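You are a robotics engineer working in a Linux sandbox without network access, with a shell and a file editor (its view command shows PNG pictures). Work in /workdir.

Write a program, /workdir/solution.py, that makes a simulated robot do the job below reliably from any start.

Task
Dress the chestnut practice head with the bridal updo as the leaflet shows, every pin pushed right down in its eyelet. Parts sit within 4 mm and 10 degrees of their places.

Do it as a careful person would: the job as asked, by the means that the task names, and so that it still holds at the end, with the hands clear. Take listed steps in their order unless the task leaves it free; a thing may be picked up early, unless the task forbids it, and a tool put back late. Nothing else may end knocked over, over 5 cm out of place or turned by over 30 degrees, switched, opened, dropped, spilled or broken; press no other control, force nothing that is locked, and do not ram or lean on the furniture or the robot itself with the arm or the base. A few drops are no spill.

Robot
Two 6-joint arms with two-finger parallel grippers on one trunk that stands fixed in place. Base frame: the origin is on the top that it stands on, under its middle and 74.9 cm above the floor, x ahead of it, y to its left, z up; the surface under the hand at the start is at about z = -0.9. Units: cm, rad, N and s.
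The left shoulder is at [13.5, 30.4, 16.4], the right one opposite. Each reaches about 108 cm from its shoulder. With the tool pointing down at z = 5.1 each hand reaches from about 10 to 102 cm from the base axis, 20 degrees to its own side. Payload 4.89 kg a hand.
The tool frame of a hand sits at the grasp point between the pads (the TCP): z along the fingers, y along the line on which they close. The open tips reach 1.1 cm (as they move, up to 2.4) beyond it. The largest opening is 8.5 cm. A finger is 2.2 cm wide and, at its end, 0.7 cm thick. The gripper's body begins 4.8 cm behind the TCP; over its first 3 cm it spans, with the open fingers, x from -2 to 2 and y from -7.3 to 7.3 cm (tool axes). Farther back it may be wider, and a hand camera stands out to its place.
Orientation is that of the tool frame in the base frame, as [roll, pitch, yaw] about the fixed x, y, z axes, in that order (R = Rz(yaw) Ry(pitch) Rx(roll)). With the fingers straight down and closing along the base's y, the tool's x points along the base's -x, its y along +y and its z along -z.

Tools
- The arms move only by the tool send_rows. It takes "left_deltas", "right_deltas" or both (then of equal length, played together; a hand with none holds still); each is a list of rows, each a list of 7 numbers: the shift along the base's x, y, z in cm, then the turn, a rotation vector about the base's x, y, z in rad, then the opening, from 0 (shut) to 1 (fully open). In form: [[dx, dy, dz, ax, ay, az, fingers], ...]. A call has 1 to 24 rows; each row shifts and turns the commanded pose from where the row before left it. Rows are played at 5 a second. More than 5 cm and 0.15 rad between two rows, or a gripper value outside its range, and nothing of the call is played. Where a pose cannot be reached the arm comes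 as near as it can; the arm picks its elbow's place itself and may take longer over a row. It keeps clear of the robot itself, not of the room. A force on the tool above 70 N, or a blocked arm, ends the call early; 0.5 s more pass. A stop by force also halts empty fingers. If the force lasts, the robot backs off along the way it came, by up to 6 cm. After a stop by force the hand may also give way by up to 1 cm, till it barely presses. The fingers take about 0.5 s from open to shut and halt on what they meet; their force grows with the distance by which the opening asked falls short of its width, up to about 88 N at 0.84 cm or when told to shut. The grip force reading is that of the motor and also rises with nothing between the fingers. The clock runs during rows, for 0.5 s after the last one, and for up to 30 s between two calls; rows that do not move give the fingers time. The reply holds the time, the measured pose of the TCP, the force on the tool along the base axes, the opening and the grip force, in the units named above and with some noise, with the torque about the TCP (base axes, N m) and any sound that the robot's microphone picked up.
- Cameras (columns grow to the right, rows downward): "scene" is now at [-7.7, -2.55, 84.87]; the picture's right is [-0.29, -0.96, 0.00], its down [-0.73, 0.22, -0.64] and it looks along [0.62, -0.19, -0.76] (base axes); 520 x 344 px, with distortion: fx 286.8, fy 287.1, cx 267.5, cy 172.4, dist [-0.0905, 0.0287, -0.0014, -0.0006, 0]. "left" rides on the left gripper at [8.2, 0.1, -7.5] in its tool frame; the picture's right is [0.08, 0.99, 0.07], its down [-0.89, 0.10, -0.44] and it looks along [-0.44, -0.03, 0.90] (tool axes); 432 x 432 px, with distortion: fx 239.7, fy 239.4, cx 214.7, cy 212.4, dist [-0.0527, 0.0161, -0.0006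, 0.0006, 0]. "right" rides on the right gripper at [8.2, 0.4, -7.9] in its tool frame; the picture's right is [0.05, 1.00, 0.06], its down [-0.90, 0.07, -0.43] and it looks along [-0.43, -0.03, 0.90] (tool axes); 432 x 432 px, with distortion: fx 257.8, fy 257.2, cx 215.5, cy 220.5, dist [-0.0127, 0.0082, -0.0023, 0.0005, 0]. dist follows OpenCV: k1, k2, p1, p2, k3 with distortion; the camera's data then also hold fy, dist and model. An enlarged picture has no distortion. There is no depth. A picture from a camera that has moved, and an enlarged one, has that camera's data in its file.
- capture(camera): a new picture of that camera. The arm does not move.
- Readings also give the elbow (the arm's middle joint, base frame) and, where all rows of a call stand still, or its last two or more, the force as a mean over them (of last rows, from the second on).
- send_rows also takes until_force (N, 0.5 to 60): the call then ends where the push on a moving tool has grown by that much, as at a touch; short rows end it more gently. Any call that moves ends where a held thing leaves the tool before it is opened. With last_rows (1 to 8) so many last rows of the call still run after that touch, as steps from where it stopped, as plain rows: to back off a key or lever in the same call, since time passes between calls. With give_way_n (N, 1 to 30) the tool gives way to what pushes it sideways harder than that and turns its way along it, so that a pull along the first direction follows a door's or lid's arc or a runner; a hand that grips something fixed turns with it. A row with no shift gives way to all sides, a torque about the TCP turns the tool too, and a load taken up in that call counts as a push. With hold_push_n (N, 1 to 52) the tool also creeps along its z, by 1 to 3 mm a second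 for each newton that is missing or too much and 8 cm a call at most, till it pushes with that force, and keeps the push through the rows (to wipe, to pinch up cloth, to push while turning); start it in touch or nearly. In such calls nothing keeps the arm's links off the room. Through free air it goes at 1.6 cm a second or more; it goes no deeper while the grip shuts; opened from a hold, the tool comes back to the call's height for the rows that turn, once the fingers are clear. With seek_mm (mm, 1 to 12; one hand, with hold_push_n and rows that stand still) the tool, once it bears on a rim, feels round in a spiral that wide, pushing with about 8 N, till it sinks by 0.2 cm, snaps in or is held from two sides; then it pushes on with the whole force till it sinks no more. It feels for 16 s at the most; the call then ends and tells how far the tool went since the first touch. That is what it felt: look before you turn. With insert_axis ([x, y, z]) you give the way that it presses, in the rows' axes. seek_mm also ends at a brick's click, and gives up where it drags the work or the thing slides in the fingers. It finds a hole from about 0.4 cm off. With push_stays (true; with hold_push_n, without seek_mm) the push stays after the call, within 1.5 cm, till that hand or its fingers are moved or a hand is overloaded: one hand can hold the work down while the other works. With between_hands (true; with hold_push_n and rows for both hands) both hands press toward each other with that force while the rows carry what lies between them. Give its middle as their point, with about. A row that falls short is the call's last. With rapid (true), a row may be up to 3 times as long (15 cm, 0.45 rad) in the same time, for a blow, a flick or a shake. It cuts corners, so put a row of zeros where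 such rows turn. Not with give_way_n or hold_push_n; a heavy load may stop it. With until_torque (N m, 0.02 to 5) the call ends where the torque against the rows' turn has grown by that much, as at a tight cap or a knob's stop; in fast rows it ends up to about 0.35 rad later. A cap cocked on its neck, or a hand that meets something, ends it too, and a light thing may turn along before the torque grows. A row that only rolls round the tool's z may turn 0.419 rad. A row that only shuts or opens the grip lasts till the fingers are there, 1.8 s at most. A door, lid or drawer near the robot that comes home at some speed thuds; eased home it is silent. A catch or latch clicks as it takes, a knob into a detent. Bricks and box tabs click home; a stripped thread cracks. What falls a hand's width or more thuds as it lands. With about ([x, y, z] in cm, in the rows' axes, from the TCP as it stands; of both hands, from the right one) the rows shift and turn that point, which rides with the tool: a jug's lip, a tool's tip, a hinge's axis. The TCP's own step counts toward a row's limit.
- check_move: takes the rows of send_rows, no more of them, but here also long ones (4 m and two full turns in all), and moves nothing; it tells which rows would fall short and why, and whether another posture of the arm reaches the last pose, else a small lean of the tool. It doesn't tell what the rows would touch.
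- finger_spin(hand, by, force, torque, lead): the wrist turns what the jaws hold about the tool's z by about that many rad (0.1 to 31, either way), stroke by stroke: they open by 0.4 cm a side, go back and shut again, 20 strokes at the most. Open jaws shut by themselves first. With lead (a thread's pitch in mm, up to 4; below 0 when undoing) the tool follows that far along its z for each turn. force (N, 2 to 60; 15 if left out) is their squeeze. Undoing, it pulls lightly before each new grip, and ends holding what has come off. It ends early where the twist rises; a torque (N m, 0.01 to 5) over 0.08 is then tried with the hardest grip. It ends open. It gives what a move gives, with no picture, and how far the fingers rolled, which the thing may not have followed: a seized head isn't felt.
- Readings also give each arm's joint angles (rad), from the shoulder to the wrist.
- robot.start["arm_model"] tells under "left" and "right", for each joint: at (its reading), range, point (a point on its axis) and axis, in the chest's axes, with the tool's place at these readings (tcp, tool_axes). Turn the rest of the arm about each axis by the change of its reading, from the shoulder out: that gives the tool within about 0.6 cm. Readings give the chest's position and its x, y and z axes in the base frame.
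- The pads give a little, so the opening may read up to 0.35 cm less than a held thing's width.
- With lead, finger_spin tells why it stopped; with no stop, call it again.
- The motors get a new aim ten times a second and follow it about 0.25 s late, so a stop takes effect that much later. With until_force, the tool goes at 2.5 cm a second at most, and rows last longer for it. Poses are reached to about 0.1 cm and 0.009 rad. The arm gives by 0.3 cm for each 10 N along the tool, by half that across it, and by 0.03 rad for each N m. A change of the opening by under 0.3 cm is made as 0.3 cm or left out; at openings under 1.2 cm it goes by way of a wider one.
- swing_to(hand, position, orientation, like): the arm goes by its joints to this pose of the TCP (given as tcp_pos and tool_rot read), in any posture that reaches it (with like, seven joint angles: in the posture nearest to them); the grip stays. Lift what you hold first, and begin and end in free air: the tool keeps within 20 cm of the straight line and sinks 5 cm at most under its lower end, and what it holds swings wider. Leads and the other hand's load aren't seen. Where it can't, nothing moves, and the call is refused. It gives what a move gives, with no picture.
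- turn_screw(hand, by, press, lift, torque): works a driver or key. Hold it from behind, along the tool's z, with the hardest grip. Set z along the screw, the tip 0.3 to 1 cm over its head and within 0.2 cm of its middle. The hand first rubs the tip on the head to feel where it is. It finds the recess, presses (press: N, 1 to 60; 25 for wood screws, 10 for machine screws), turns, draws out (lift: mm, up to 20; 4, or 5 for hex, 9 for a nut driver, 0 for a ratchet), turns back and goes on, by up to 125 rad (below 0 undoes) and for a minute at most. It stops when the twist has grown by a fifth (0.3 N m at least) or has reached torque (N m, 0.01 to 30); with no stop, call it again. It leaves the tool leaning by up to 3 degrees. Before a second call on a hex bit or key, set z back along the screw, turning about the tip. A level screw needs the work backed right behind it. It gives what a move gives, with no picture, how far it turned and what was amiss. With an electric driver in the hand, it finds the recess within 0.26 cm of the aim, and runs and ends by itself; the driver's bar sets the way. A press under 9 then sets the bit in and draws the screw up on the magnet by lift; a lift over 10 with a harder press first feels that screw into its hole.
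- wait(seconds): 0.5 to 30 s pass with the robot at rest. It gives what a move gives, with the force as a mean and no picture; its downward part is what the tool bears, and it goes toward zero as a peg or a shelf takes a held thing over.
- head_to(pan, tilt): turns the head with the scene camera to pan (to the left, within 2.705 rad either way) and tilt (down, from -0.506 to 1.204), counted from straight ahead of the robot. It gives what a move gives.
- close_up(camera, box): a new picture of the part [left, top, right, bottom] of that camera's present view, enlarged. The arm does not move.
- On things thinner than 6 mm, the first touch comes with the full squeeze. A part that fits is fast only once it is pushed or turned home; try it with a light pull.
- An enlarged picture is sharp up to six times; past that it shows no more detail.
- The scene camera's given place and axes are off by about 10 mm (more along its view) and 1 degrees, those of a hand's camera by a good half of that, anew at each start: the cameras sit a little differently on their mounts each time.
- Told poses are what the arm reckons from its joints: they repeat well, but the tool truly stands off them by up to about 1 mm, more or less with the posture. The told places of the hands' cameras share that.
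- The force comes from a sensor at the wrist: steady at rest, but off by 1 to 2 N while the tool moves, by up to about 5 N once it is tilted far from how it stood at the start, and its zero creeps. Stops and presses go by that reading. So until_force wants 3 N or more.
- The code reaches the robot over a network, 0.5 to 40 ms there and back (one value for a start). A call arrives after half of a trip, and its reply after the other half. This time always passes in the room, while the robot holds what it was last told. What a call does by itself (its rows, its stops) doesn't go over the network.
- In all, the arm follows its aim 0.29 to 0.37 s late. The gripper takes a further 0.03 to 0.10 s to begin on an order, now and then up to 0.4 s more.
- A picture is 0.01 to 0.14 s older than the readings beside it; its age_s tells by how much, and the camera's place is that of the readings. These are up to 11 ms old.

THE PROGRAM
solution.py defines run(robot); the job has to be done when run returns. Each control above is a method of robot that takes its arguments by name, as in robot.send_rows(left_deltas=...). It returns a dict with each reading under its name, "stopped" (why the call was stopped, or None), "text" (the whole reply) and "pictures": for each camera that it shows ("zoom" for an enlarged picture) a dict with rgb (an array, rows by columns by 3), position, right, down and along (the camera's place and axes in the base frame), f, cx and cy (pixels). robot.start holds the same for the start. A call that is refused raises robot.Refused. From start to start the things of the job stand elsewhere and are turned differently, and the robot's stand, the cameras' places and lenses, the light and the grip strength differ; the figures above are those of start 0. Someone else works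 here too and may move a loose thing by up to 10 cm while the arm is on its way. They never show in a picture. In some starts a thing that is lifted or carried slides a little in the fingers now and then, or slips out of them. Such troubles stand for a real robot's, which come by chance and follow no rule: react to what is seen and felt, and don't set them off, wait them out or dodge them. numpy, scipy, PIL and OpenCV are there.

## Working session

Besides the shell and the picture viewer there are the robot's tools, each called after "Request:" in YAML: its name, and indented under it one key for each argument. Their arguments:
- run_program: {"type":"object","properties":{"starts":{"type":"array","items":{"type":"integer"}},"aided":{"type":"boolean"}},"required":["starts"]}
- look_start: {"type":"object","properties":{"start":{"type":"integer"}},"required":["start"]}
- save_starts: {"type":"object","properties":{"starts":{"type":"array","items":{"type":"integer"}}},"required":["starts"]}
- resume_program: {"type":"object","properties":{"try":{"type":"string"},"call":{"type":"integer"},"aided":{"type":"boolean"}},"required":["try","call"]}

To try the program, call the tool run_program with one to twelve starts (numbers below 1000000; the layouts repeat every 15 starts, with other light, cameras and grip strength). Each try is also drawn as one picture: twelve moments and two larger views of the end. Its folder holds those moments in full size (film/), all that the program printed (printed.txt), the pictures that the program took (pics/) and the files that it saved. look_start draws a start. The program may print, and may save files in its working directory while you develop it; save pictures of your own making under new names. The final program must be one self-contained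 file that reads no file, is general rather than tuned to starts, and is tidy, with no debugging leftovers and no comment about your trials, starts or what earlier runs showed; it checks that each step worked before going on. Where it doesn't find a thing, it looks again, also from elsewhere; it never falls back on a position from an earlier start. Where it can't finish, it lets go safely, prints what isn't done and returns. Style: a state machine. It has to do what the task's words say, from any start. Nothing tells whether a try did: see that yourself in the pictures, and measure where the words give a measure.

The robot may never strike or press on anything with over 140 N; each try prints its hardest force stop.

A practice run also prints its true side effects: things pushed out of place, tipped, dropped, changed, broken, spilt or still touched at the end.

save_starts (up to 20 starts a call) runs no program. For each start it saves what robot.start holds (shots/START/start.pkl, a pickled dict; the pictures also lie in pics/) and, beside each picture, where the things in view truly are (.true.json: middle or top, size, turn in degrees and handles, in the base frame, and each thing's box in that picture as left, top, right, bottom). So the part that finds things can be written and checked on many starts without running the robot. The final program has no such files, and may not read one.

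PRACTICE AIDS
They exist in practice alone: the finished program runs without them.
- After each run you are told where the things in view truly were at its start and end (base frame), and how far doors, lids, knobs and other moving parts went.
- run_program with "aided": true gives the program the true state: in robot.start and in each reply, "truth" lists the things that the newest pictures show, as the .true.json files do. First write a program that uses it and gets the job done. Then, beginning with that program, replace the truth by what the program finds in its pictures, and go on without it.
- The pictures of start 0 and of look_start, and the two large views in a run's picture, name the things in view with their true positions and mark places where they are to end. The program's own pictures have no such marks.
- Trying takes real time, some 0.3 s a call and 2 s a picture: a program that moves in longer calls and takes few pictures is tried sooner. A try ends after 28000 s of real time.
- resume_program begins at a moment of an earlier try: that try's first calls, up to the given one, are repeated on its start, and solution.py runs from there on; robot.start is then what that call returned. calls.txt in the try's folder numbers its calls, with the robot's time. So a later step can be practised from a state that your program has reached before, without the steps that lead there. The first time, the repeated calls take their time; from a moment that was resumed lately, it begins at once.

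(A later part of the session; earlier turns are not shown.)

```bash
cd /workdir && cat src/a_core.py src/b_cam.py src/f_arm.py
```

```text
"""Dresses the practice head with the bridal updo.

Units are cm, rad and N; all places are in the robot's base frame unless a name says otherwise.
"""
import itertools

import cv2
import numpy as np
from scipy import ndimage, optimize
from scipy.spatial.transform import Rotation

HANDS = ("left", "right")
UP = np.array([0.0, 0.0, 1.0])
TOOL_DOWN = np.diag([-1.0, 1.0, -1.0])
MAX_OPENING = 8.5
FINGER_HALF_WIDTH = 1.1
FINGER_PROFILE = ((0, 0.7), (0.6, 1.1), (1.1, 1.35), (1.8, 1.35), (2.6, 1.35), (3.4, 1.35))
EYELET_RADIUS = 0.47


class Setback(Exception):
    """A step did not work out; the state machine decides how to go on."""


class Mislaid(Setback):
    """A thing is not where it was thought to be."""


# ---------------------------------------------------------------- small geometry

def unit(v):
    v = np.asarray(v, float)
    return v / np.maximum(norm(v), 1e-12)[..., None]


def norm(v):
    return np.sqrt(dot(v, v))


def dot(a, b):
    return np.einsum("...i,...i->...", a, b)


def turn(axis, angle):
    """Rotation matrices about an axis, one for each angle."""
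    return Rotation.from_rotvec(unit(axis) * np.asarray(angle, float)[..., None]).as_matrix()


def heading(angle):
    """Level unit vectors at these angles from the base's x."""
    angle = np.asarray(angle, float)
    return np.stack([np.cos(angle), np.sin(angle), np.zeros_like(angle)], -1)


def bearing(v):
    return np.arctan2(v[..., 1], v[..., 0])


def wrap(angle, period=2 * np.pi):
    return (angle + period / 2) % period - period / 2


def angle_between(a, b):
    return np.arccos(np.clip(dot(unit(a), unit(b)), -1, 1))


def across(axis):
    """Two unit vectors square to an axis and to each other; the first is level."""
    first = np.cross(UP, axis) if abs(axis[2]) < 0.999 else np.cross([0, 1.0, 0], axis)
    return unit(first), unit(np.cross(axis, first))


def frame_along(axis):
    """Axes whose z is the given one and whose y is level."""
    level, third = across(axis)
    return np.stack([-third, level, axis], 1)


def swung(axes, way):
    """The axes after the least turn that makes their z point this way."""
    return turn(np.cross(axes[:, 2], way), angle_between(axes[:, 2], way)) @ axes


def turn_between(first, second):
    return Rotation.from_matrix(second @ first.T).as_rotvec()


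def grid(*ranges):
    """All combinations of the values, as one flat array for each range."""
    return [g.ravel() for g in np.meshgrid(*ranges, indexing="ij")]


# ---------------------------------------------------------------- obstacles

class Box:
    def __init__(self, centre, axes, size):
        self.centre, self.axes = np.asarray(centre, float), np.asarray(axes, float)
        self.half = np.asarray(size, float) / 2
        self.reach = norm(self.half)

    def distance(self, points):
        out = np.abs((points - self.centre) @ self.axes) - self.half
        return norm(np.maximum(out, 0)) + np.minimum(out.max(-1), 0)

    def corners(self):
        return self.centre + (np.array(list(itertools.product((-1, 1), repeat=3))) * self.half) @ self.axes.T


class Cylinder:
    def __init__(self, start, end, radius, rounding=0.0):
        start, end = np.asarray(start, float), np.asarray(end, float)
        self.centre, self.axis, self.half = (start + end) / 2, unit(end - start), norm(end - start) / 2
        self.radius, self.rounding = radius, rounding
        self.reach = np.hypot(self.half, radius)

    def distance(self, points):
        offset = points - self.centre
        along = offset @ self.axis
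        side = np.sqrt(np.maximum(dot(offset, offset) - along ** 2, 0)) - self.radius + self.rounding
        end = np.abs(along) - self.half + self.rounding
        return (np.hypot(np.maximum(side, 0), np.maximum(end, 0))
                + np.minimum(np.maximum(side, end), 0) - self.rounding)


class Turned:
    """A solid of revolution; `section` tells the distance from it in a plane through its axis."""

    def __init__(self, section, centre, axis):
        self.section, self.centre, self.axis, self.reach = section, centre, axis, section.reach

    def distance(self, points):
        offset = points - self.centre
        along = offset @ self.axis
        return self.section.distance(np.sqrt(np.maximum(dot(offset, offset) - along ** 2, 0)), along)


class Section:
    """A table of distances from a polygon of (height, radius) corners."""
    STEP = 0.04

    def __init__(self, corners):
        self.reach = norm(corners).max()
        self.low = np.array([corners[:, 0].min() - 11, 0])
        size = ((corners.max(0) + 11 - self.low) / self.STEP).astype(int)
        inside = np.zeros(size[::-1], np.uint8)
        cv2.fillPoly(inside, [np.round((corners - self.low) / self.STEP).astype(np.int32)], 1)
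        outer, inner = (cv2.distanceTransform(mask, cv2.DIST_L2, 0) for mask in (1 - inside, inside))
        self.table = (outer - inner) * self.STEP

    def distance(self, radii, heights):
        return sample(self.table, (np.stack([heights, radii], -1) - self.low) / self.STEP)


class Balls:
    def __init__(self, centres, radii):
        self.centres, self.radii = centres, radii
        self.centre = centres.mean(0)
        self.reach = (norm(centres - self.centre) + radii).max()

    def distance(self, points):
        squares = dot(points, points)[:, None] - 2 * points @ self.centres.T + dot(self.centres, self.centres)
        return (np.sqrt(np.maximum(squares, 0)) - self.radii).min(1)


class Yielding:
    """An obstacle that may be brushed, and so counts as smaller by `give`."""

    def __init__(self, obstacle, give):
        self.obstacle, self.give, self.centre, self.reach = obstacle, give, obstacle.centre, obstacle.reach

    def distance(self, points):
        return self.obstacle.distance(points) + self.give


def clearance(centres, radii, obstacles, enough=4.0):
    """The least gap between each set of balls (sets by balls by 3) and the obstacles, up to `enough`."""
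    flat = centres.reshape(-1, 3)
    flat_radii = np.tile(radii, len(centres))
    squares = dot(flat, flat)
    gaps = np.full(len(flat), enough, float)
    low, high = (f(np.ascontiguousarray(flat.T), 1, initial=edge) for f, edge in ((np.min, 1e3), (np.max, -1e3)))
    for thing in obstacles:
        if norm(np.clip(thing.centre, low, high) - thing.centre) > thing.reach + enough + radii.max():
            continue
        near = np.flatnonzero(squares - 2 * flat @ thing.centre + thing.centre @ thing.centre
                              < (thing.reach + enough + flat_radii) ** 2)
        if len(near):
            gaps[near] = np.minimum(gaps[near], thing.distance(flat[near]) - flat_radii[near])
    return gaps.reshape(len(centres), len(radii)).min(1)


# ---------------------------------------------------------------- the arm's shape and joints

def tip_reach(opening):
    """How far the fingertips stand beyond the TCP; the fingers swing on a linkage."""
    return np.sqrt(5.7 ** 2 - (opening / 2 - 0.6) ** 2) - 3.28


def finger_corners(opening, side, spare):
    """Points (tool frame) that span one finger, with some to spare."""
    return np.array([(x, side * (opening / 2 + y), tip_reach(opening) + spare - z)
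                     for z, thick in FINGER_PROFILE + ((6.0, 2.4),) for y in (-spare, thick + spare)
                     for x in (-FINGER_HALF_WIDTH - spare, FINGER_HALF_WIDTH + spare)])


def hand_balls(opening, fine):
    """Balls (tool frame) that cover the gripper and its camera; `fine` traces the fingertips exactly."""
    half, tip = opening / 2, tip_reach(opening)
    balls = []
    for side in (-1, 1):
        if fine:
            balls += [(x, side * (half + y), tip - z, 0.0) for x in np.linspace(-1.1, 1.1, 5)
                      for z, thick in FINGER_PROFILE for y in (0, thick)]
        else:
            balls += [(0, side * (half + y), tip - z, r) for y, z, r in ((0.4, 0.6, 1.35), (0.7, 2.4, 1.5))]
        knuckle, elbow = np.array([half + 2.4, tip - 5.1]), np.array([5.4 + 0.2 * half, -7.0 - 0.3 * half])
        joints = [(half + 0.8, tip - 4.4), (half + 0.8, tip - 5.8), *np.linspace(knuckle, elbow, 4)]
        balls += [(x, side * y, z, 1.05) for x in (-0.9, 0.9) for y, z in joints]
        balls += [(0, side * 3.2, -7.8, 2.6)]
    balls += [(0, 0, -7.4, 2.8), (0, 0, -10.4, 4.3), (0, 0, -13.0, 4.4)]
    balls += [(5.5, 0, -10.4, 2.2), (8.4, 0, -9.4, 3.0), (-4.2, 0, -10.2, 2.7)]
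    balls = np.array(balls)
    return balls[:, :3], balls[:, 3]


class Linkage:
    """Closed-form kinematics of one arm, elbow up.

    A posture is (swing, shoulder, elbow, wrist pitch, wrist yaw, roll); all methods take many at once.
    """
    LOW = np.array([-1.7, -0.9, 0.2, -1.05, -1.25, -2.9])
    HIGH = np.array([1.7, 1.6, 2.62, 3.4, 1.25, 2.9])
    WEIGHT = np.array([3.0, 3.0, 1.5, 1.0, 1.0, 0.7])

    def __init__(self, model, chest):
        points, axes = np.array(model["point"]) + chest, unit(model["axis"])
        side, tool_z = axes[1], np.array(model["tool_axes"][2])
        self.base = points[0]
        self.upper_side, self.fore_side, self.wrist_side = (points[[1, 3, 5]] - self.base) @ side
        self.upper = norm(np.cross(points[3] - points[1], side))
        self.fore = norm(np.cross(points[4] - points[3], side))
        self.wrist = (points[6] - points[5]) @ unit(np.cross(tool_z, side))
        self.tool = (np.array(model["tcp"]) + chest - points[5]) @ tool_z

    def solve(self, places, axes):
        """Postures for tool poses, and which of them exist within the joints' ranges."""
        tool_z = axes[..., 2]
        wrist = places - self.tool * tool_z - self.base
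        swing = bearing(wrist) - np.arcsin(np.clip(self.wrist_side / norm(wrist[..., :2]), -1, 1))
        out, side = heading(swing), heading(swing + np.pi / 2)
        link = unit(np.cross(tool_z, side))
        end = wrist - self.wrist * link
        r, h = dot(end, out), end[..., 2]
        elbow = np.arccos(np.clip((r * r + h * h - self.upper ** 2 - self.fore ** 2)
                                  / (2 * self.upper * self.fore), -1, 1))
        shoulder = np.arctan2(r, h) - np.arctan2(self.fore * np.sin(elbow), self.upper + self.fore * np.cos(elbow))
        pitch = shoulder + elbow - np.arctan2(-link[..., 2], dot(link, out))
        postures = np.stack([swing, shoulder, elbow, pitch, np.arcsin(np.clip(dot(tool_z, side), -1, 1)),
                             np.arctan2(dot(axes[..., 1], link), -dot(axes[..., 0], link))], -1)
        return postures, np.all((postures > self.LOW) & (postures < self.HIGH), -1)

    def _chain(self, postures):
        swing, shoulder, elbow, pitch, yaw, roll = np.moveaxis(postures, -1, 0)[..., None]
        out, side = heading(swing[..., 0]), heading(swing[..., 0] + np.pi / 2)
        bend = shoulder + elbow
        middle = self.base + self.upper * (np.sin(shoulder) * out + np.cos(shoulder) * UP)
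        end = middle + self.fore * (np.sin(bend) * out + np.cos(bend) * UP)
        link = np.cos(bend - pitch) * out - np.sin(bend - pitch) * UP
        z = np.cos(yaw) * np.cross(side, link) + np.sin(yaw) * side
        x = -np.cos(roll) * link + np.sin(roll) * np.cross(link, z)
        wrist = end + self.wrist_side * side + self.wrist * link
        return side, middle, end, link, wrist, np.stack([x, np.cross(z, x), z], -1)

    def pose(self, postures):
        *_, wrist, axes = self._chain(postures)
        return wrist + self.tool * axes[..., 2], axes

    def balls(self, postures):
        """Balls that cover the links, with a little to spare."""
        side, middle, end, link, wrist, axes = self._chain(postures)
        inward = np.sign(self.wrist_side) * side
        balls = [(self.base + (middle - self.base) * t + self.upper_side * side, 6.2 if t < 0.9 else 8.3)
                 for t in np.linspace(0.36, 1.06, 11)]
        balls += [(middle + d * inward, 6.5) for d in (0, 4)]
        balls += [(middle + (end - middle) * t + self.fore_side * side, 4.1 if 0.2 < t < 0.8 else 5.9)
                  for t in np.linspace(0.1, 1.03, 14)]
        balls += [(end + d * inward, 5.0) for d in (-2.5, 5, 9)]
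        balls += [(wrist - d * link, 5.0) for d in (4, 7, 10, 13)]
        balls += [(wrist + d * axes[..., 2], 5.0) for d in (-3, 0, 4, 8)]
        return np.stack([b[0] for b in balls], -2), np.array([b[1] for b in balls])

    def folded(self, postures):
        """Whether the hand comes too near its own forearm."""
        side, middle, end, _, wrist, axes = self._chain(postures)
        inward = np.sign(self.wrist_side) * side
        hand = np.array([(0, 0, -13, 4.4), (0, 5.1, -6.3, 2.3), (0, -5.1, -6.3, 2.3), (0, 4.6, -1, 1.3),
                         (0, -4.6, -1, 1.3), (8.7, 0, -8.6, 1.0)])
        points = wrist[:, None] + (hand[:, :3] + [0, 0, self.tool]) @ axes.transpose(0, 2, 1)
        near = np.zeros(len(postures), bool)
        for start, stop in ((middle, end), (end - 2.5 * inward, end + 9 * inward)):
            span, offset = (stop - start)[:, None], points - start[:, None]
            share = np.clip(dot(offset, span) / dot(span, span), 0, 1)
            near |= np.any(norm(offset - share[..., None] * span) < hand[:, 3] + 7.6, 1)
        return near


# ---------------------------------------------------------------- pictures

class Picture:
    """One picture with its camera. `fix` is the mount's error: a shift and a turn in the camera's axes."""

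    def __init__(self, data, fix, palette=None):
        self.palette, self.maps = palette, {}
        self.rgb = np.ascontiguousarray(data["rgb"], dtype=np.uint8)
        self.told_place = np.array(data["position"], float)
        told = np.stack([data["right"], data["down"], data["along"]], 1)
        self.told_axes = Rotation.from_matrix(told).as_matrix()
        self.focal = np.array([data["f"], data.get("fy", data["f"])], float)
        self.middle = np.array([data["cx"], data["cy"]], float)
        self.size = np.array(self.rgb.shape[1::-1])
        self.masked = np.pad(np.zeros(self.size[::-1] - 2, np.uint8), 1, constant_values=1)
        if data.get("dist") is not None:
            self.rgb = self._undistorted(np.array(data["dist"], float))
        self.correct(fix)

    def _undistorted(self, distortion):
        matrix = np.array([[self.focal[0], 0, self.middle[0]], [0, self.focal[1], self.middle[1]], [0, 0, 1]])
        maps = cv2.initUndistortRectifyMap(matrix, distortion, None, matrix, tuple(self.size.tolist()), cv2.CV_32FC1)
        return cv2.remap(self.rgb, *maps, cv2.INTER_LINEAR, borderMode=cv2.BORDER_REPLICATE)

    def correct(self, fix):
        self.place = self.told_place + self.told_axes @ fix[:3]
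        self.axes = self.told_axes @ Rotation.from_rotvec(fix[3:]).as_matrix()

    def material(self, name):
        """For each pixel, how likely it shows this material, followed by its three colour values; NaN if masked."""
        if name not in self.maps:
            self.maps[name] = self.palette.material(self.rgb, name)
            self.maps[name][self.masked > 0] = np.nan
< truncated lines 340-360 >
...self.middle) / self.focal
        return unit(np.concatenate([flat, np.ones_like(flat[..., :1])], -1) @ self.axes.T)

    def on_plane(self, pixels, point, normal=UP):
        rays = self.ray(pixels)
        return self.place + rays * (((point - self.place) @ normal) / (rays @ normal))[..., None]

    def shows(self, points, border=0):
        pixels = self.project(points)
        return np.all((pixels >= border) & (pixels <= self.size - 1 - border), -1) & (self.depth(points) > 1)


def sample(image, pixels):
    """Bilinear values of a float image at pixels (any shape by 2)."""
    flat = pixels.reshape(-1, 2).astype(np.float32)
    padded = np.concatenate([flat, np.zeros((-len(flat) % 256, 2), np.float32)]).reshape(-1, 256, 2)
    values = cv2.remap(image, padded, None, cv2.INTER_LINEAR, borderMode=cv2.BORDER_REPLICATE)
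    return values.reshape((-1,) + image.shape[2:])[:len(flat)].reshape(pixels.shape[:-1] + image.shape[2:])

# ---------------------------------------------------------------- one arm

def sights_round(elevations, count):
    """Lines of sight from all round, looking down by the given angles."""
    bearings, elevations = grid(np.arange(count) * 2 * np.pi / count, elevations)
    return heading(bearings) * np.cos(elevations)[:, None] - UP * np.sin(elevations)[:, None]


class Arm:
    """Moves one arm round the obstacles and works its gripper and camera."""

    def __init__(self, robot, hand, surroundings):
        self.robot, self.hand, self.surroundings = robot, hand, surroundings
        self.linkage = Linkage(robot.start["arm_model"][hand], np.array(robot.start["chest position"]))
        self.partner = self.haven = None
        self.load = np.zeros((0, 4))
        self.fix, self.palette = np.zeros(6), Palette()
        self.random = np.random.default_rng(0)
        self._read(robot.start)
        self.grip = min(self.opening, MAX_OPENING)
        self.lens = {k: v for k, v in robot.start["pictures"][hand].items() if k != "rgb"}
        first = Picture(robot.start["pictures"][hand], self.fix)
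        self.picture_size = first.size
        self.mount_place = (first.place - self.place) @ self.axes
        self.mount_axes = self.axes.T @ first.axes

    def _read(self, reply):
        self.place = np.array(reply[self.hand + "_tcp_pos"], float)
        self.axes = Rotation.from_euler("xyz", reply[self.hand + "_tool_rot"]).as_matrix()
        self.force = np.array(reply[self.hand + "_wrist_force"], float)
        self.opening = float(reply[self.hand + "_gripper_width"])
        self.squeeze = float(reply[self.hand + "_grip_force"])
        self.posture = self.linkage.solve(self.place, self.axes)[0]
        self.stopped = reply["stopped"]
        self.settled = False

    # -- what is in the way

    def body(self, spare=1.8):
        """This arm as obstacles; with nothing to spare, the fingers are left out."""
        centres, radii = hand_balls(self.opening, False)
        kept = centres[:, 2] < (np.inf if spare else -1.5)
        links, link_radii = self.linkage.balls(self.posture)
        return [Balls(self.place + centres[kept] @ self.axes.T, radii[kept] + spare),
                Balls(links[:20], link_radii[:20] + spare), Balls(links[20:], link_radii[20:] + spare)]

    def fingers(self):
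        """The fingers as obstacles to a view."""
        middles = [(0, side * (self.opening / 2 + 0.6), tip_reach(self.opening) - 3) for side in (-1, 1)]
        return [Box(self.place + self.axes @ middle, self.axes, (2 * FINGER_HALF_WIDTH, 1.2, 6)) for middle in middles]

    def gaps(self, postures, obstacles, opening=None):
        """The arm's clearance in each posture: roughly with its load, or to the fingertips at a given opening."""
        if opening is None:
            centres, radii = hand_balls(self.opening, False)
            centres, radii, enough = np.vstack([centres, self.load[:, :3]]), np.r_[radii, self.load[:, 3]], 4.0
        else:
            centres, radii = hand_balls(opening, True)
            radii, enough = radii + 0.3 * (radii > 0), 1.2
        links, link_radii = self.linkage.balls(postures)
        gaps = clearance(links, link_radii, obstacles) if opening is None else clearance(links, link_radii, obstacles) / 4
        gaps[self.linkage.folded(postures)] = -9.0
        free = np.flatnonzero(gaps > (-3 if opening is None else -0.8))
        places, axes = self.linkage.pose(postures[free])
        hand = places[:, None] + centres @ axes.transpose(0, 2, 1)
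        gaps[free] = np.minimum(gaps[free], clearance(hand, radii, obstacles, enough))
        return gaps

    def rate(self, places, axes, obstacles, opening=None):
        """Postures and clearances for tool poses; a pose out of reach has a clearance of minus infinity."""
        postures, reached = self.linkage.solve(places, axes)
        gaps = np.full(len(postures), -np.inf)
        gaps[reached] = self.gaps(postures[reached], obstacles, opening)
        return postures, gaps

    def effort(self, postures):
        return norm((postures - self.posture) * Linkage.WEIGHT)

    # -- planning

    def _route(self, goal, margin=1.5):
        """Postures that lead from here to the goal, clear of everything."""
        obstacles = self.surroundings() + self.partner.body()
        ends = np.stack([self.posture, goal])
        end_gaps = self.gaps(ends, obstacles) - 0.15

        def free(a, b):
            steps = np.linspace(a, b, int(norm((b - a) * Linkage.WEIGHT) / 0.05) + 2)
            leeway = (end_gaps + 2.5 * norm((steps[:, None] - ends) * Linkage.WEIGHT)).min(1)
            return bool(np.all(self.gaps(steps, obstacles) >= np.minimum(margin, leeway)))

        if free(*ends):
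            return list(ends)
        route = self._grow_trees(ends, free)
        route = [q for a, b in zip(route, route[1:]) for q in (a, (a + b) / 2)] + [goal]
        short, at = [route[0]], 0
        while at < len(route) - 1:
            at = next(k for k in range(len(route) - 1, at, -1) if k == at + 1 or free(route[at], route[k]))
            short.append(route[at])
        return short

    def _grow_trees(self, ends, free):
        """Grows a random tree of free postures from each end until the two join."""
        trees = [[[ends[0]]], [[ends[1]]]]
        spread = np.array([0.25, 0.3, 0.4, 0.5, 0.4, 0.4])
        for step in range(1200):
            near, far = trees[step % 2], trees[1 - step % 2]
            aim = ends[0] + (ends[1] - ends[0]) * self.random.uniform(-0.1, 1.1) + self.random.normal(size=6) * spread
            aim = np.clip(aim - [0, 0.25, 0, 0, 0, 0], Linkage.LOW, Linkage.HIGH)
            branch = min(near, key=lambda b: norm((b[-1] - aim) * Linkage.WEIGHT))
            stride = self.random.uniform(0.15, 1.0) / norm((aim - branch[-1]) * Linkage.WEIGHT)
            new = branch[-1] + (aim - branch[-1]) * min(1.0, stride)
            if not free(branch[-1], new):
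                continue
            near.append(branch + [new])
            facing = min(far, key=lambda b: norm((b[-1] - new) * Linkage.WEIGHT))
            if free(new, facing[-1]):
                route = near[-1] + facing[::-1]
                return route if step % 2 == 0 else route[::-1]
        raise Setback(f"the {self.hand} arm finds no free way")

    # -- moving

    def _play(self, rows, **options):
        for first in range(0, len(rows), 24):
            batch = [[float(v) for v in row] for row in rows[first:first + 24]]
            reply = self.robot.send_rows(**{self.hand + "_deltas": batch}, **options)
            self._read(reply)
            if self.stopped:
                break
        return reply

    def _row(self, shift=(0, 0, 0), rotation=(0, 0, 0)):
        return [*shift, *rotation, np.clip(self.grip / MAX_OPENING, 0, 1)]

    def travel(self, goal):
        """Goes to a posture through free air; the other arm makes room if it has to."""
        if self.gaps(goal[None], self.partner.body())[0] < 1.5:
            self.partner.park()
        pace, self.haven = 0.65 if len(self.load) else 0.9, None
        for _ in range(3):
            route = self._route(goal)
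            dense = np.vstack([np.linspace(a, b, 200) for a, b in zip(route, route[1:])])
            places, axes = self.linkage.pose(dense)
            turns = Rotation.from_matrix(axes[1:] @ axes[:-1].transpose(0, 2, 1)).magnitude()
            spent = np.r_[0, np.cumsum(np.maximum(norm(np.diff(places, axis=0)) / 5, turns / 0.15))] / pace
            speeds = np.r_[0.4, np.ones(int(spent[-1]) + 1), 0.4]
            marks = np.r_[0, np.cumsum(speeds)] * spent[-1] / speeds.sum()
            places, axes = self.linkage.pose(np.stack([np.interp(marks, spent, q) for q in dense.T], 1))
            turns = Rotation.from_matrix(axes[1:] @ axes[:-1].transpose(0, 2, 1)).as_rotvec()
            self._play([self._row(s, t) for s, t in zip(np.diff(places, axis=0), turns)])
            if self.stopped:
                raise Mislaid(f"the {self.hand} arm was stopped: {self.stopped}")
            if norm(self.place - places[-1]) < 1.0:
                return
        raise Setback(f"the {self.hand} arm fell short")

    def go_to(self, place, axes):
        self.travel(self.linkage.solve(place, axes)[0])

    def park(self):
        self.travel(np.array([0.9 * np.sign(self.linkage.base[1]), -0.1, 1.45, 1.35, 0, 0]))

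    def slide(self, place, axes=None, step=0.5, until_force=5.0):
        """Goes straight to a pose, `step` cm a row. Returns whether it got there without meeting that force."""
        shift, self.haven = place - self.place, self.place if self.haven is None else self.haven
        rotation = np.zeros(3) if axes is None else turn_between(self.axes, axes)
        count = int(max(norm(shift) / step, norm(rotation) / 0.06)) + 1
        self._play([self._row(shift / count, rotation / count)] * count, until_force=until_force)
        return not self.stopped

    def back_off(self):
        """Returns to where the last way through free air ended."""
        if self.haven is not None:
            self.slide(self.haven, until_force=15)

        self.grip = float(np.clip(opening, 0, MAX_OPENING))
        self._play([self._row()])

    def grips(self):
        """Whether something keeps the fingers apart."""
        return self.squeeze > 2.5 and self.opening > 0.07

    # -- looking

    def camera_pose(self, place, axes):
        """Where the camera truly is when the tool is at this pose."""
        return (place + axes @ (self.mount_place + self.mount_axes @ self.fix[:3]),
                axes @ self.mount_axes @ Rotation.from_rotvec(self.fix[3:]).as_matrix())

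    def viewpoints(self, target, sights, distances, aim=(0.0, -0.2)):
        """Free postures that see the target along the given lines of sight, at `aim` (tangents) in the picture.

        Returns the postures and, for each, the index of its line of sight.
        """
        index, rolls = grid(np.arange(len(sights)), np.arange(0, 2 * np.pi, np.pi / 9))
        eye, eye_axes = self.camera_pose(np.zeros(3), np.eye(3))
        line = eye_axes @ unit([*aim, 1.0])
        frames = np.array([np.stack([*across(s), s], 1) for s in sights])
        axes = frames[index] @ turn(UP, rolls) @ np.stack([*across(line), line])
        places = target - (sights * np.reshape(distances, (-1, 1)))[index] - axes @ eye
        postures, gaps = self.rate(places, axes, self.surroundings() + self.partner.body())
        good = (gaps > 1.5) & (postures[:, 2] > 0.35)
        return postures[good], index[good]

    def look_from(self, eye, target):
        """Brings the camera as near as it can to this view."""
        sights = np.vstack([unit(target - eye), sights_round((0.85, 1.05, 1.25, 1.45), 16)])
        postures, index = self.viewpoints(target, sights, norm(target - eye), (0, -0.3))
        if not len(postures):
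            raise Setback(f"the {self.hand} camera gets no view of the table")
        self.travel(postures[np.argmin(self.effort(postures) + 10 * angle_between(sights[index], sights[0]))])

    def best_view(self, points, blockers, elevations, distances, earlier=(), spoilt=()):
        """The posture that best shows the points, and its flaw.

        It looks from another side than the earlier pictures, and against another background than the spoilt ones.
        """
        target = points.mean(0)
        sights = np.tile(sights_round(elevations, 16), (len(distances), 1))
        distances = np.repeat(distances, len(sights) // len(distances))
        eyes = target - sights * distances[:, None]
        flaws = np.mean([ramp(in_sight(eyes, point, blockers), 0.45, -0.1) for point in points], 0)
        for picture in earlier:
            apart = norm(np.cross(sights, unit(target - picture.place)))
            flaws = flaws + 0.8 * ramp(apart, 0.75, 0.2) ** 2
        for picture in spoilt:
            flaws = flaws + 0.8 * ramp(np.abs(wrap(bearing(sights) - bearing(target - picture.place))), 0.35, 0.2)
        keep = np.argsort(flaws + 1e-3 * norm(eyes - self.linkage.base))[:70]
        postures, index = self.viewpoints(target, sights[keep], distances[keep])
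        if not len(postures):
            return None, np.inf
        best = np.argmin(self.effort(postures) + (20 * flaws + 0.1 * distances)[keep][index])
        return postures[best], flaws[keep][index[best]]

    def settle(self):
        """Lets the arm come fully to rest."""
        if not self.settled:
            self._play([self._row()] * 2)
            self.settled = True

    def mask_fingers(self, picture):
        for side in (-1, 1):
            picture.mask(self.place + finger_corners(self.opening, side, 0.1) @ self.axes.T)

    def enlarge(self, box):
        self.settle()
        reply = self.robot.close_up(camera=self.hand, box=[int(round(v)) for v in box])
        picture = Picture(reply["pictures"]["zoom"], self.fix, self.palette)
        self.mask_fingers(picture)
        self.partner.mask_fingers(picture)
        return picture

    def close_up(self, target, width):
        """An enlarged picture, about `width` cm wide at the target."""
        eye, eye_axes = self.camera_pose(self.place, self.axes)
        local = (target - eye) @ eye_axes
        depth, lens, size = max(local[2], 1.0), self.lens, self.picture_size
        flat = local[:2] / depth
        k1, k2 = lens["dist"][:2] if lens.get("dist") is not None else (0, 0)
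        pixel = lens["f"] * flat * (1 + k1 * (flat @ flat) + k2 * (flat @ flat) ** 2) + [lens["cx"], lens["cy"]]
        half = np.clip(width / 2 * lens["f"] / depth, size.min() / 12, size.min() / 2 - 1)
        pixel = np.clip(pixel, half, size - half)
        return self.enlarge([*(pixel - half), *(pixel + half)])

    def overview(self):
        """Two pictures that cover the part of the view that is free of the fingers."""
        width, side = self.picture_size[0], 0.6 * self.picture_size[1]
        return [self.enlarge([left, 0, left + side, side]) for left in (0, width - side)]
```

```bash
cd /workdir && cat src/g_bench.py src/g_plan.py
```

```text
# ---------------------------------------------------------------- what is known of the work

STEPS = ("bun", "ring") + ("pearl",) * 4 + ("blossom",) * 4 + ("curl",) * 5 + ("rose",)
HEAD_HEIGHT = 23.05


class Bench:
    """The table, the head, and the things on them. `top` is the top of the head's stub."""

    def __init__(self, foot, direction):
        self.direction = direction
        self.fittings, self.loose, self.worn, self.trouble_spots = [], [], [], []
        table = turn(UP, direction)
        self.unseen = [Box(foot + table @ [-33, -34, 14], table, [26, 56, 30]), Cylinder(foot, foot + 26 * UP, 10, 3),
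                       Box([75, 0, 8], np.eye(3), [84, 160, 17])]
        self.set_head(foot + 22 * UP, 1.0)

    def set_head(self, top, scale):
        """The head and all the parts share one scale."""
        self.top, self.scale, self.kit = top, scale, kit(scale)
        self.head, self.floor = Thing(self.kit["head"], top), top[2] - HEAD_HEIGHT * scale

    def things(self, without=None):
        return [thing for thing in [self.head] + self.fittings + self.loose + self.worn if thing is not without]

    def obstacles(self, without=None, give=0.0):
        """The table and then all the rest; the things that lie loose on it may be brushed by `give`."""
        found = [Box([60, 0, self.floor - 10], np.eye(3), [300, 300, 20])] + self.unseen
        for thing in self.things(without):
            yields = give and (thing.name == "holder" or thing in self.loose)
            found += [Yielding(obstacle, give) if yields else obstacle for obstacle in thing.obstacles()]
        return found

    def at(self, offsets):
        """Places from the middle of the head's foot: away from the robot, to the left and up."""
        return np.r_[self.top[:2], self.floor] + np.asarray(offsets, float) @ turn(UP, self.direction).T

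    def area(self, step, ahead=(-36, 16), left=(-58, 58)):
        return self.at(np.stack(grid(np.arange(*ahead, step), np.arange(*left, step), 0), 1))

    def room(self, points, without=None, enough=4.0):
        """How far the points are from the things on the table."""
        return clearance(points[:, None], np.zeros(1), self.obstacles(without)[1:], enough)

    def troubles(self, thing):
        """How often something has gone wrong with a part that lay where this one lies."""
        return sum(norm(spot - thing.centre) < 2 for spot in self.trouble_spots)

    def on_table(self, hoop):
        return Thing(hoop.shape, np.r_[hoop.centre[:2], self.floor - hoop.shape.bottom], hoop.axes)

    # -- taking stock

    def wanted(self):
        """The steps that are still to do."""
        names = [thing.name for thing in self.worn]
        return [name for k, name in enumerate(STEPS) if STEPS[:k].count(name) >= names.count(name)]

    def missing(self):
        names = [thing.name for thing in self.loose]
        return [name for name in dict.fromkeys(self.wanted()) if names.count(name) < self.wanted().count(name)]

    def take_stock(self, pictures):
        """Finds everything on the table anew."""
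        leaflet = find_leaflet(pictures, self.area(2, (-44, -20), (-46, -16)), self.direction)
        if leaflet is None:
            raise Mislaid("the leaflet was not found")
        mask_above(pictures, [leaflet], self.floor + 2.5)
        self.unseen, self.fittings, self.loose = [], [leaflet], []
        places = self.area(1.0)
        for name in {"bun", "ring"} & set(self.wanted()):
            hoop = find_hoop(self.kit[name], pictures, places[self.room(places + UP) > 2])
            self.loose += [self.on_table(hoop)] if hoop else []
        self.fittings += find_holders(pictures, places[self.room(places + UP) > 1.2], self.scale)
        for name in ("rose", "blossom", "curl", "pearl"):
            if name in self.wanted():
                self._find_pins(self.kit[name], pictures, self.wanted().count(name))

    def _find_pins(self, shape, pictures, count):
        places = self.area(0.55)
        points = [places + UP]
        for holder in self.fittings[1:]:
            near = places[holder.obstacles()[0].distance(places) < 2]
            points += [near + z * UP for z in np.arange(1.7, 4.4 * self.scale - shape.collar, 0.7)]
        points = np.vstack(points)
        obstacles = self.obstacles()[1:]
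        heads = find_pin_heads(shape, pictures, points[self.room(points, enough=1.0) > 0.3], obstacles)
        if shape.name == "rose":
            stems = 2 * self.scale * all_ways(150)
            heads.sort(key=lambda head: -head[1] - 2 * fused(pictures, "stem", head[0] + stems).max())
        found = []
        for near, likeness in heads:
            if sum(merit > 1.2 for merit, _ in found) < count and all(norm(near - pin.centre) > 2 for _, pin in found):
                views = sorted(showing(pictures, near, obstacles), key=lambda picture: picture.depth(near))[:5]
                pin = fit_pin(shape, near, views, self.floor)
                head, shaft = pin.share(views, shape.bulk), pin.share(views, shape.pieces[:1])
                only_a_blossom = shape.name == "rose" and head < 0.62
                found.append((likeness + head + 0.6 * shaft - 0.45 * only_a_blossom, pin))
        self.loose += [pin for merit, pin in sorted(found, key=lambda item: -item[0])[:count] if merit > 0.75]

    def locate(self, part, pictures):
        """The loose part as close pictures of it show it; a pin may have rolled a little."""
        if isinstance(part.shape, Hoop):
            return self.on_table(fit_hoop(part.shape, part.centre, pictures))
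        points = part.centre + np.stack(grid(*[np.arange(-3.2, 3.3, 0.4)] * 2, np.arange(-1.6, 1.3, 0.4)), 1)
        points = points[(points[:, 2] > self.floor + 0.4) & (self.room(points, part, 1.0) > 0.3)]
        heads = find_pin_heads(part.shape, pictures, points, self.obstacles(part)[1:]) or [(part.centre, 0)]
        near, _ = max(heads, key=lambda head: head[1] - 0.08 * norm(head[0] - part.centre))
        return fit_pin(part.shape, near, pictures, self.floor)

    # -- where the parts belong

    def hoop_seat(self, name):
        below = {"bun": 0.7, "ring": 2.2}[name] * self.scale
        return Thing(self.kit[name], self.top - below * UP, turn(UP, self.direction + np.pi / 2))

    def bearer(self, name):
        """The worn thing whose eyelets take such a pin."""
        return self.head if name == "rose" else self.worn[0 if name == "curl" else 1]

    def vacant(self, eyelets):
        return np.array([all(norm((eyelet - pin.centre)[:2]) > 1.5 for pin in self.worn[2:]) for eyelet in eyelets])

    def seats(self):
        """The free places of the next part, as things in their final poses, and how far it sinks into them."""
        shape = self.kit[self.wanted()[0]]
        if isinstance(shape, Hoop):
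            return [self.hoop_seat(shape.name)], {"bun": 2.4, "ring": 4.25}[shape.name] * self.scale
        eyelets = self.bearer(shape.name).landmarks()
        if shape.name in ("pearl", "blossom"):
            square = np.abs(wrap(bearing(eyelets - self.top) - self.direction, np.pi / 2)) < np.pi / 8
            eyelets = eyelets[square == (shape.name == "pearl")]
        return [Thing(shape, eyelet - shape.collar * UP) for eyelet in eyelets[self.vacant(eyelets)]], shape.collar - shape.bottom

    def correction(self, seat):
        """The level shift that brings a pin's eyelet, and the bun or ring with it, to its proper place, if that pays."""
        hoop = self.bearer(seat.name)
        if self.vacant(hoop.landmarks()).sum() < 4:
            return np.zeros(3)
        shift = min((self.hoop_seat(hoop.name).landmarks() - seat.centre) * [1, 1, 0], key=norm)
        return min(norm(shift), 0.6) * unit(shift) * (norm(shift) > 0.22)

    def move_worn(self, hoop, seen):
        """Takes note of where a worn hoop truly is; its pins go with it."""
        for pin in self.worn[2:]:
            if self.bearer(pin.name) is hoop:
                pin.centre = seen.centre + (pin.centre - hoop.centre) @ hoop.axes @ seen.axes.T
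        hoop.centre, hoop.axes = seen.centre, seen.axes


# ---------------------------------------------------------------- planning how to take and leave a thing

class Hold:
    """A way to hold a thing: the tool's pose in the thing's frame, and the width between the pads.

    `plays` are the amounts by which the fingers may be opened beyond that width, the roomiest first.
    For a hold that `scrapes`, the fingertips have to go right down to the table.
    """

    def __init__(self, place, axes, width, plays, cost=0.0):
        self.place, self.axes, self.width, self.plays, self.cost = place, axes, width, plays, cost
        self.scrapes = False

    @classmethod
    def by_tips(cls, tips, axes, width, plays, cost):
        return cls(tips - tip_reach(width) * axes[:, 2], axes, width, plays, cost)

    def carried(self, shape, arm):
        """Where the thing is while this arm holds it so."""
        axes = arm.axes @ self.axes.T
        return Thing(shape, arm.place - axes @ self.place, axes)

    def as_seen(self, thing, arm):
        """This hold, corrected by where the held thing was seen."""
        axes = thing.axes if isinstance(thing.shape, Hoop) else swung(arm.axes @ self.axes.T, thing.axis)
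        return Hold((arm.place - thing.centre) @ axes, axes.T @ arm.axes, max(self.width, arm.opening), self.plays)

    def load(self, shape):
        """Balls (tool frame) that cover the held thing."""
        return np.c_[(shape.balls[:, :3] - self.place) @ self.axes, shape.balls[:, 3]]


def slanted(degrees):
    """The tool's axes, turned from straight down about the line on which the fingers close."""
    return turn([0, 1, 0], np.radians(degrees)) @ TOOL_DOWN


def head_holds(pin):
    """Holds by the two sides of a pin's head, at any slant, and with the head nearer to the pads' edges if need be."""
    holds = []
    for slant, aside, (depth, shy, cost) in itertools.product(
            range(-170, 181, 10), (0, -0.6, 0.6), ((0.7, 0, 0), (0.35, 0, 0.5), (0.3, 0.55, 2.0))):
        tips = slanted(slant) @ [aside, 0, depth] + shy * pin.top * np.sign(90 - abs(slant)) * UP
        holds.append(Hold.by_tips(tips, slanted(slant), 2 * pin.radius, (1.2, 0.6),
                                  cost + abs(aside) + min(abs(slant) / 50, 1.8) ** 2))
    return holds


def cramped_holds(arm, pin, obstacles):
    """Holds of a pin that is hard to get at, by its head or by the end of its shaft, bred for the room they leave."""
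    shape, frame = pin.shape, frame_along(pin.axis)
    for height, width, most_skew, plays in ((0, 2 * shape.radius, 0.6 if pin.name == "curl" else 0.3, (1.3, 0.9)),
                                            (shape.bottom + 0.5, 0.27 * shape.scale, 0.3, (1.6, 0.9))):
        def tools(genes):
            axes = Rotation.from_euler("ZXY", genes[:, :3] * [3.5, most_skew, 3.5]).as_matrix() @ TOOL_DOWN
            return (height * UP + 0.85 * genes[:, 3:4] * axes[..., 0]
                    + (0.55 + 0.35 * genes[:, 4:] - tip_reach(width)) * axes[..., 2]), axes

        def merit(genes):
            places, axes = tools(genes)
            places, axes = pin.centre + places @ frame.T, frame @ axes
            gaps = [arm.rate(places + 3 * way, axes, obstacles, width + plays[-1])[1] for way in (0, *ways_out(axes))]
            return (np.minimum(gaps[0], 0.6) + np.minimum(np.maximum(*gaps[1:]), 0.25)
                    + 0.04 * (genes[:, 4] - genes[:, 1] ** 2 - genes[:, 3] ** 2))

        for _ in range(2):
            genes = arm.random.uniform(-1, 1, (6000, 5))
            for spread in np.geomspace(0.04, 0.004, 6):
                best = genes[np.argsort(-merit(genes))[:20]]
                brood = np.repeat(best, 20, 0) + spread * arm.random.normal(size=(400, 5)) * [1, 8, 1, 12, 12]
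                genes = np.vstack([best, np.clip(brood, -1, 1)])
            (place,), (axes,) = tools(best[:1])
            yield Hold(place, axes, width, plays)


def end_holds(pin, floor):
    """Holds by the two ends of a lying pin, for one that has no room at its sides."""
    axes, along = frame_along(pin.axis), unit(pin.axis * [1, 1, 0])
    ends = np.percentile((pin.surface() - pin.centre) @ along, [0, 100])
    level = np.stack([np.cross(along, UP), along, UP], 1)
    holds = []
    for slant, aside, flip in itertools.product(range(-42, 43, 3), np.linspace(-0.8, 0.8, 5), (0, np.pi)):
        tool = level @ slanted(slant) @ turn(UP, flip)
        height = floor + 0.15 + FINGER_HALF_WIDTH * abs(tool[2, 0]) - pin.centre[2]
        holds.append(Hold.by_tips(level @ [aside, ends.mean(), height] @ axes, axes.T @ tool, np.ptp(ends), (1.2, 0.6),
                                  2 + abs(aside) + abs(slant) / 10))
        holds[-1].scrapes = pin.centre[2] + pin.shape.bottom * pin.axis[2] < floor + 0.6
    return holds


def corner_holds(bun):
    """Holds by the bun's wall with only a corner of one finger in the hole; a whole finger would wedge there."""
    holds = []
    for slant, flip in itertools.product((45, -45, 37, -37), (0, np.pi)):
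        corner = np.array([0, 2.8 * bun.scale, bun.top - 1.2])
        holds.append(Hold.by_tips(corner + slanted(slant) @ [np.sign(slant) * FINGER_HALF_WIDTH, 0, 0],
                                  slanted(slant) @ turn(UP, flip), 3.35 * bun.scale, (1.0,), (45 - abs(slant)) / 4))
    return holds


def wall_holds(ring):
    """Holds by the ring's wall, leaning so that the outer finger all but meets the table and the inner one stays high."""
    width, play, holds = 2.55 * ring.scale, 0.8, []
    for slant, flip in itertools.product((0, -10, 10), (0, np.pi)):
        tool = turn([1, 0, 0], -0.47) @ slanted(slant) @ turn(UP, flip)
        height = ring.bottom + 0.13 - min((finger_corners(width + play, side, 0) @ tool[2]).min() for side in (-1, 1))
        place = (np.array([0, 5.85 * ring.scale, 0]) - tip_reach(width) * tool[:, 2]) * [1, 1, 0] + height * UP
        holds.append(Hold(place, tool, width, (play,), abs(slant) / 3))
    return holds


def holds_for(shape):
    return {"bun": corner_holds, "ring": wall_holds}.get(shape.name, head_holds)(shape)


def pressing_holds(pin):
    """Ways to set the shut fingertips on a pin's head."""
    return [Hold.by_tips(pin.top * UP + slanted(slant) @ [np.sign(slant), 0, 0], slanted(slant), 0, (0,), abs(slant) / 25)
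            for slant in (0, -20, 20, -32, 32, -45, 45)]


class Poses:
    """Poses that a thing may be left in or taken from, each with a cost and the height that it is lowered from."""

    def __init__(self, centres, frames, costs, heights):
        self.frames = frames
        self.centres = np.broadcast_to(centres, (len(frames), 3))
        self.costs, self.heights = np.broadcast_to(costs, len(frames)), np.broadcast_to(heights, len(frames))

    @classmethod
    def of(cls, thing, count, height=5.0):
        """A round thing as it lies, turned about its axis in so many ways."""
        return cls(thing.centre, frame_along(thing.axis) @ turn(UP, np.arange(count) * 2 * np.pi / count), 0, height)

    @classmethod
    def into(cls, seats, depth, hover, axes=np.eye(3), spin_cost=0.0):
        """In or partly in one of the seats: far enough for the part to find the rest of the way when let go."""
        shape = seats[0].shape
        if isinstance(shape, Hoop):
            spins = bearing(seats[0].axes[:, 0]) - bearing(axes[:, 0]) + np.arange(0, 6.28, shape.pitch)
            shorts = np.arange(0.15, 0.65 * depth, 0.2)
        else:
            spins, shorts = np.arange(20) * np.pi / 10, np.linspace(0.1, depth - 0.95, 4)
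        seat, spin, short = grid(np.arange(len(seats)), wrap(spins), shorts)
        centres = np.array([seat.centre for seat in seats])[seat] + short[:, None] * UP
        return cls(centres, turn(UP, spin) @ axes, 3 * (short / depth) + spin_cost * np.abs(spin), depth - short + hover)

    def tools(self, holds):
        """The tool's places and axes for every hold (first index) and pose."""
        places, axes = np.array([hold.place for hold in holds]), np.array([hold.axes for hold in holds])
        return self.centres + np.einsum("pij,hj->hpi", self.frames, places), self.frames @ axes[:, None]


class Stance:
    """Where the tool takes or leaves a thing, and its straight ways from there with and without the thing."""

    def __init__(self, hold, place, axes, opening, centre, cost, empty_way, loaded_way):
        self.hold, self.place, self.axes, self.opening, self.centre = hold, place, axes, opening, centre
        self.cost, self.empty_way, self.loaded_way = cost, empty_way, loaded_way


def awkwardness(arm, places, axes, obstacles, opening):
    """A cost for each tool pose that grows near obstacles and the joints' ends; infinite where it won't do."""
    costs = np.full(places.shape[:-1], np.inf)
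    downward = axes[..., 2, 2] < -0.15
    postures, gaps = arm.rate(places[downward], axes[downward], obstacles, opening)
    slack = np.minimum(postures - Linkage.LOW, Linkage.HIGH - postures)
    costs[downward] = np.where(gaps > 0.1, 3 * np.sum(ramp(slack, 0.35, 0) ** 2, -1) + 2 * ramp(gaps, 0.5, 0.1) ** 2
                               + 0.1 * arm.effort(postures), np.inf)
    return costs


def hold_costs(arm, holds, poses, obstacles, plays):
    """The cost of each play, hold and pose."""
    places, axes = poses.tools(holds)
    return np.array([awkwardness(arm, places, axes, obstacles, holds[0].width + play) + 1.5 * tighter + poses.costs
                     for tighter, play in enumerate(plays)])


def ways_out(axes):
    """The ways on which open fingers may leave a thing: as nearly up as can be, and back along themselves."""
    return unit(UP - axes[..., 2:, 1] * axes[..., 1]), -axes[..., 2]


def free_way(arm, place, axes, ways, obstacles, opening, load=None):
    """The first of the straight ways from a tool pose on which neither arm nor load comes too near anything."""
    for way in ways:
        places = place + np.array([0, 0.1, 0.25, 0.45, 0.7, 1.0])[:, None] * way
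        postures, gaps = arm.rate(places[1:], np.tile(axes, (5, 1, 1)), obstacles, opening)
        if gaps.min() < 0.08 or np.ptp(postures, axis=0).max() > 1:
            continue
        if load is not None:
            gaps = clearance(places[:, None] + load[:, :3] @ axes.T, load[:, 3], obstacles[1:])
            if gaps.min() < min(gaps[0], 0.2) - 0.15:
                continue
        return way
    return None


def best_stance(arm, hold, shape, poses, obstacles, taking=False):
    """The cheapest stance for this hold among the poses, or None."""
    plays = hold.plays if taking else hold.plays[-1:]
    costs = hold_costs(arm, [hold], poses, obstacles, plays)[:, 0]
    (places,), (tools,) = poses.tools([hold])
    for play, pose in zip(*np.unravel_index(np.argsort(costs, axis=None)[:min(12, np.isfinite(costs).sum())], costs.shape)):
        place, axes, opening, height = places[pose], tools[pose], hold.width + plays[play], poses.heights[pose]
        rise, back = ways_out(axes)
        empty_way = free_way(arm, place, axes, max(height, 3) * np.array([rise, back]), obstacles, opening)
        if empty_way is None:
            continue
        stuck_in = isinstance(shape, Pin) and poses.frames[pose][2, 2] > 0.97
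        lifts = [UP, unit(UP + back), back] if taking and not stuck_in else [UP]
        loaded_way = free_way(arm, place, axes, height * np.array(lifts), obstacles, hold.width,
                              hold.load(shape) if len(lifts) > 1 else None)
        if loaded_way is not None:
            return Stance(hold, place, axes, opening, poses.centres[pose], costs[play, pose], empty_way, loaded_way)
    return None


class Move:
    """How one arm takes a thing and where it leaves it."""

    def __init__(self, arm, take, put):
        self.arm, self.take, self.put = arm, take, put
        self.cost = take.hold.cost + take.cost + put.cost


def plan_move(arms, thing, holds, starts, goals, obstacles):
    """The cheapest move of a thing from one of the starts to one of each arm's goals, or None."""
    options = []
    for arm in arms:
        costs = hold_costs(arm, holds, starts, obstacles, holds[0].plays).min((0, 2))
        options += [(cost + hold.cost, arm, hold) for cost, hold in zip(costs, holds) if np.isfinite(cost)]
    best, ends = None, {}
    for cost, arm, hold in sorted(options, key=lambda option: option[0]):
        if best and cost > best.cost - 0.6:
            break
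        if arm not in ends:
            ends[arm] = goals(arm)
        put = best_stance(arm, hold, thing.shape, ends[arm], obstacles)
        if put and (not best or cost + put.cost < best.cost):
            take = best_stance(arm, hold, thing.shape, starts, obstacles, taking=True)
            if take and (not best or Move(arm, take, put).cost < best.cost):
                best = Move(arm, take, put)
    return best


def plan_rescue(arms, pin, goals, bench):
    """A move for a pin that none of the usual holds can take, or None."""
    for give in (0, 0.35):
        obstacles = bench.obstacles(pin, give)
        choices = [([arm], [hold]) for arm in arms for hold in cramped_holds(arm, pin, obstacles)]
        if abs(pin.axis[2]) < 0.6:
            choices.append((arms, end_holds(pin, bench.floor)))
        moves = [plan_move(some, pin, holds, Poses.of(pin, 1, 3.0), goals, obstacles) for some, holds in choices]
        if any(moves):
            return min(filter(None, moves), key=lambda move: move.cost + arms[0].random.uniform(0, 6 * bench.troubles(pin)))
    return None


def resting_poses(arm, thing, bench):
    """Poses on free parts of the table from which this arm can take the thing well."""
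    shape, spots = thing.shape, bench.area(3, (-27, 1), (-39, 40))
    room = np.minimum(bench.room(spots + UP, thing, 10), bench.room(spots + 11 * UP, thing, 10)) - shape.radius
    spots, room = spots[room > 2.0], room[room > 2.0]
    spot, yaw = grid(np.arange(len(spots)), np.arange(12) * np.pi / 6)
    if isinstance(shape, Hoop):
        lying, holds = turn(UP, yaw), holds_for(shape)[:2]
        attitudes, extras, drops = np.eye(3)[None], np.zeros(1), (0.15,)
    else:
        lying = turn(UP, yaw) @ turn([0, 1, 0], np.pi / 2)
        holds = [Hold.by_tips(np.zeros(3), slanted(-45) @ turn(UP, flip), 2 * shape.radius, (1.2,), 0) for flip in (0, np.pi)]
        as_it_is = angle_between(thing.axis, UP) - np.pi / 2
        attitudes = np.vstack([turn([0, 1, 0], [0, -0.25, 0.17, as_it_is]) @ turn(UP, flip) for flip in (0, np.pi)])
        extras, drops = np.tile([0, 0.5, 1, 7 * abs(as_it_is)], 2), (0.15, 0.45, 0.75)
    handy = Poses(spots[spot] + 1.5 * UP, lying, 0, 0)
    costs = (hold_costs(arm, holds, handy, bench.obstacles(thing), (1.2,)).min((0, 1))
             + (0.03 * norm(spots - thing.centre) + 4 * ramp(room, 7, 2))[spot])
    ranks = np.minimum(costs, 8).reshape(-1, 12).mean(1)
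    chosen = []
    for index in np.argsort(ranks):
        if len(chosen) < 4 and all(norm(spots[index] - spots[k]) > 8 for k in chosen):
            chosen.append(index)
    pose, attitude, drop = grid(np.flatnonzero(np.isin(spot, chosen) & np.isfinite(costs)), np.arange(len(attitudes)), drops)
    frames = lying[pose] @ attitudes[attitude]
    centres = spots[spot[pose]] + (shape.lowest(frames[:, :, 2]) + drop)[:, None] * UP
    return Poses(centres, frames, costs[pose] + 2 * drop + extras[attitude], 4.0)
```

```bash
cd /workdir && cat rp.py ed.py; ls runs/034_start28; tail -5 runs/034_start28/calls.txt; cat runs/034_start28/trace.txt; tail -20 runs/034_start28/printed.txt
```

```text
"""offline replay of a logged try"""
import sys,os,glob,pickle,numpy as np,cv2
from logs import load
from mont import mont
ns={'__name__':'solx'}
for f in sorted(glob.glob('/workdir/src/[a-h]_*.py'))+['/workdir/src/dbg.py','/workdir/src/dbg2.py']: exec(compile(open(f).read(),f,'exec'),ns)
globals().update({k:v for k,v in ns.items() if not k.startswith('__') and k!='run'})
np.set_printoptions(precision=2,suppress=True,linewidth=200)
_L={}
def log(run):
    if run not in _L: _L[run]=load(path(run),False)
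    return _L[run]
def path(run): return run if '/' in run else '/workdir/runs/'+run.replace('_','_start')
class Fake:
    class Refused(Exception): pass
    def __init__(s,run,n): s.L=log(run); s.n=n; s.start=s.L[0]['rep']
    def __getattr__(s,name):
        def call(**kw):
            # skip or repeat moves so that pictures stay in step
            if name=='close_up':
                while s.L[s.n]['name']!=name: s.n+=1
            elif s.L[s.n]['name']=='close_up':
                k=s.n
                while s.L[k]['name']=='close_up': k-=1
                return s.L[k]['rep']
            l=s.L[s.n]; s.n+=1; r=dict(l['rep'])
            r['pictures']={c:dict(p,rgb=cv2.imdecode(np.frombuffer(p['rgb'],np.uint8),1)[:,:,::-1].copy()) for c,p in r['pictures'].items()}
            return r
        return call
def job(run,k):
    name,n,b=states(path(run))[k]
    j,name,_=load_state(b,Fake(run,n)); j.next=getattr(j,name); return j
def draw(p,things,size=432,gamma=0.8):
    im=cv2.resize((255*(p.rgb[:,:,::-1]/255)**gamma).astype(np.uint8),(size,size),interpolation=cv2.INTER_CUBIC); k=size/p.size[0]
    for t,col in zip(things,[(0,255,0),(255,0,255),(255,255,0),(0,0,255)]*20):
        for t in (t if isinstance(t,list) else [t]):
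            if p.depth(t.centre)<3: continue
            for piece in t.shape.pieces:
                for x in piece.outline(t.centre[None],t.axes[None],p)[0][0]:
                    if np.all(np.abs(x)<5000): cv2.circle(im,tuple(int(v) for v in (x+.5)*k),1,col,-1)
    return im
def overlay(pictures,things,cols=4,size=380,labels=None):
    mont([draw(p,things,size) for p in pictures],min(cols,len(pictures)),'/workdir/tmp/a.png',(size,size),labels or ['']*len(pictures))
def rerun(run,k,spy=None):
    """replays state k; returns the job and the results of the spied function"""
    j=job(run,k); R=[]
    if spy:
        f=ns[spy]
        def g(*a,**kw): r=f(*a,**kw); R.append((r,a)); return r
        ns[spy]=g
    try: j.result=j.next().__name__
    except Setback as e: j.result=str(e)
    finally:
        if spy: ns[spy]=f
    return j,R
def sub(fn,*pairs):
    s=open('/workdir/src/'+fn).read()
    for a,b in zip(pairs[::2],pairs[1::2]):
        assert s.count(a)==1,(fn,s.count(a),a)
        s=s.replace(a,b)
    open('/workdir/src/'+fn,'w').write(s)
def cut(fn,start,end,new):
    """replace from start up to (not including) end"""
    s=open('/workdir/src/'+fn).read()
    assert s.count(start)==1,(fn,s.count(start),start)
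    i=s.index(start); j=s.index(end,i+1) if end else len(s)
    open('/workdir/src/'+fn,'w').write(s[:i]+new+s[j:])
calls.txt
film
film.png
log00.pkl
log01.pkl
pics
printed.txt
solution.py
states00.pkl
trace.txt
122 182.0 s send_rows
123 182.1 s close_up
124 185.3 s send_rows
125 186.4 s send_rows
126 186.4 s close_up
[0] find_head n=1 t=None cpu=0.2 
[1] calibrate n=5 t=None cpu=4.0 
```

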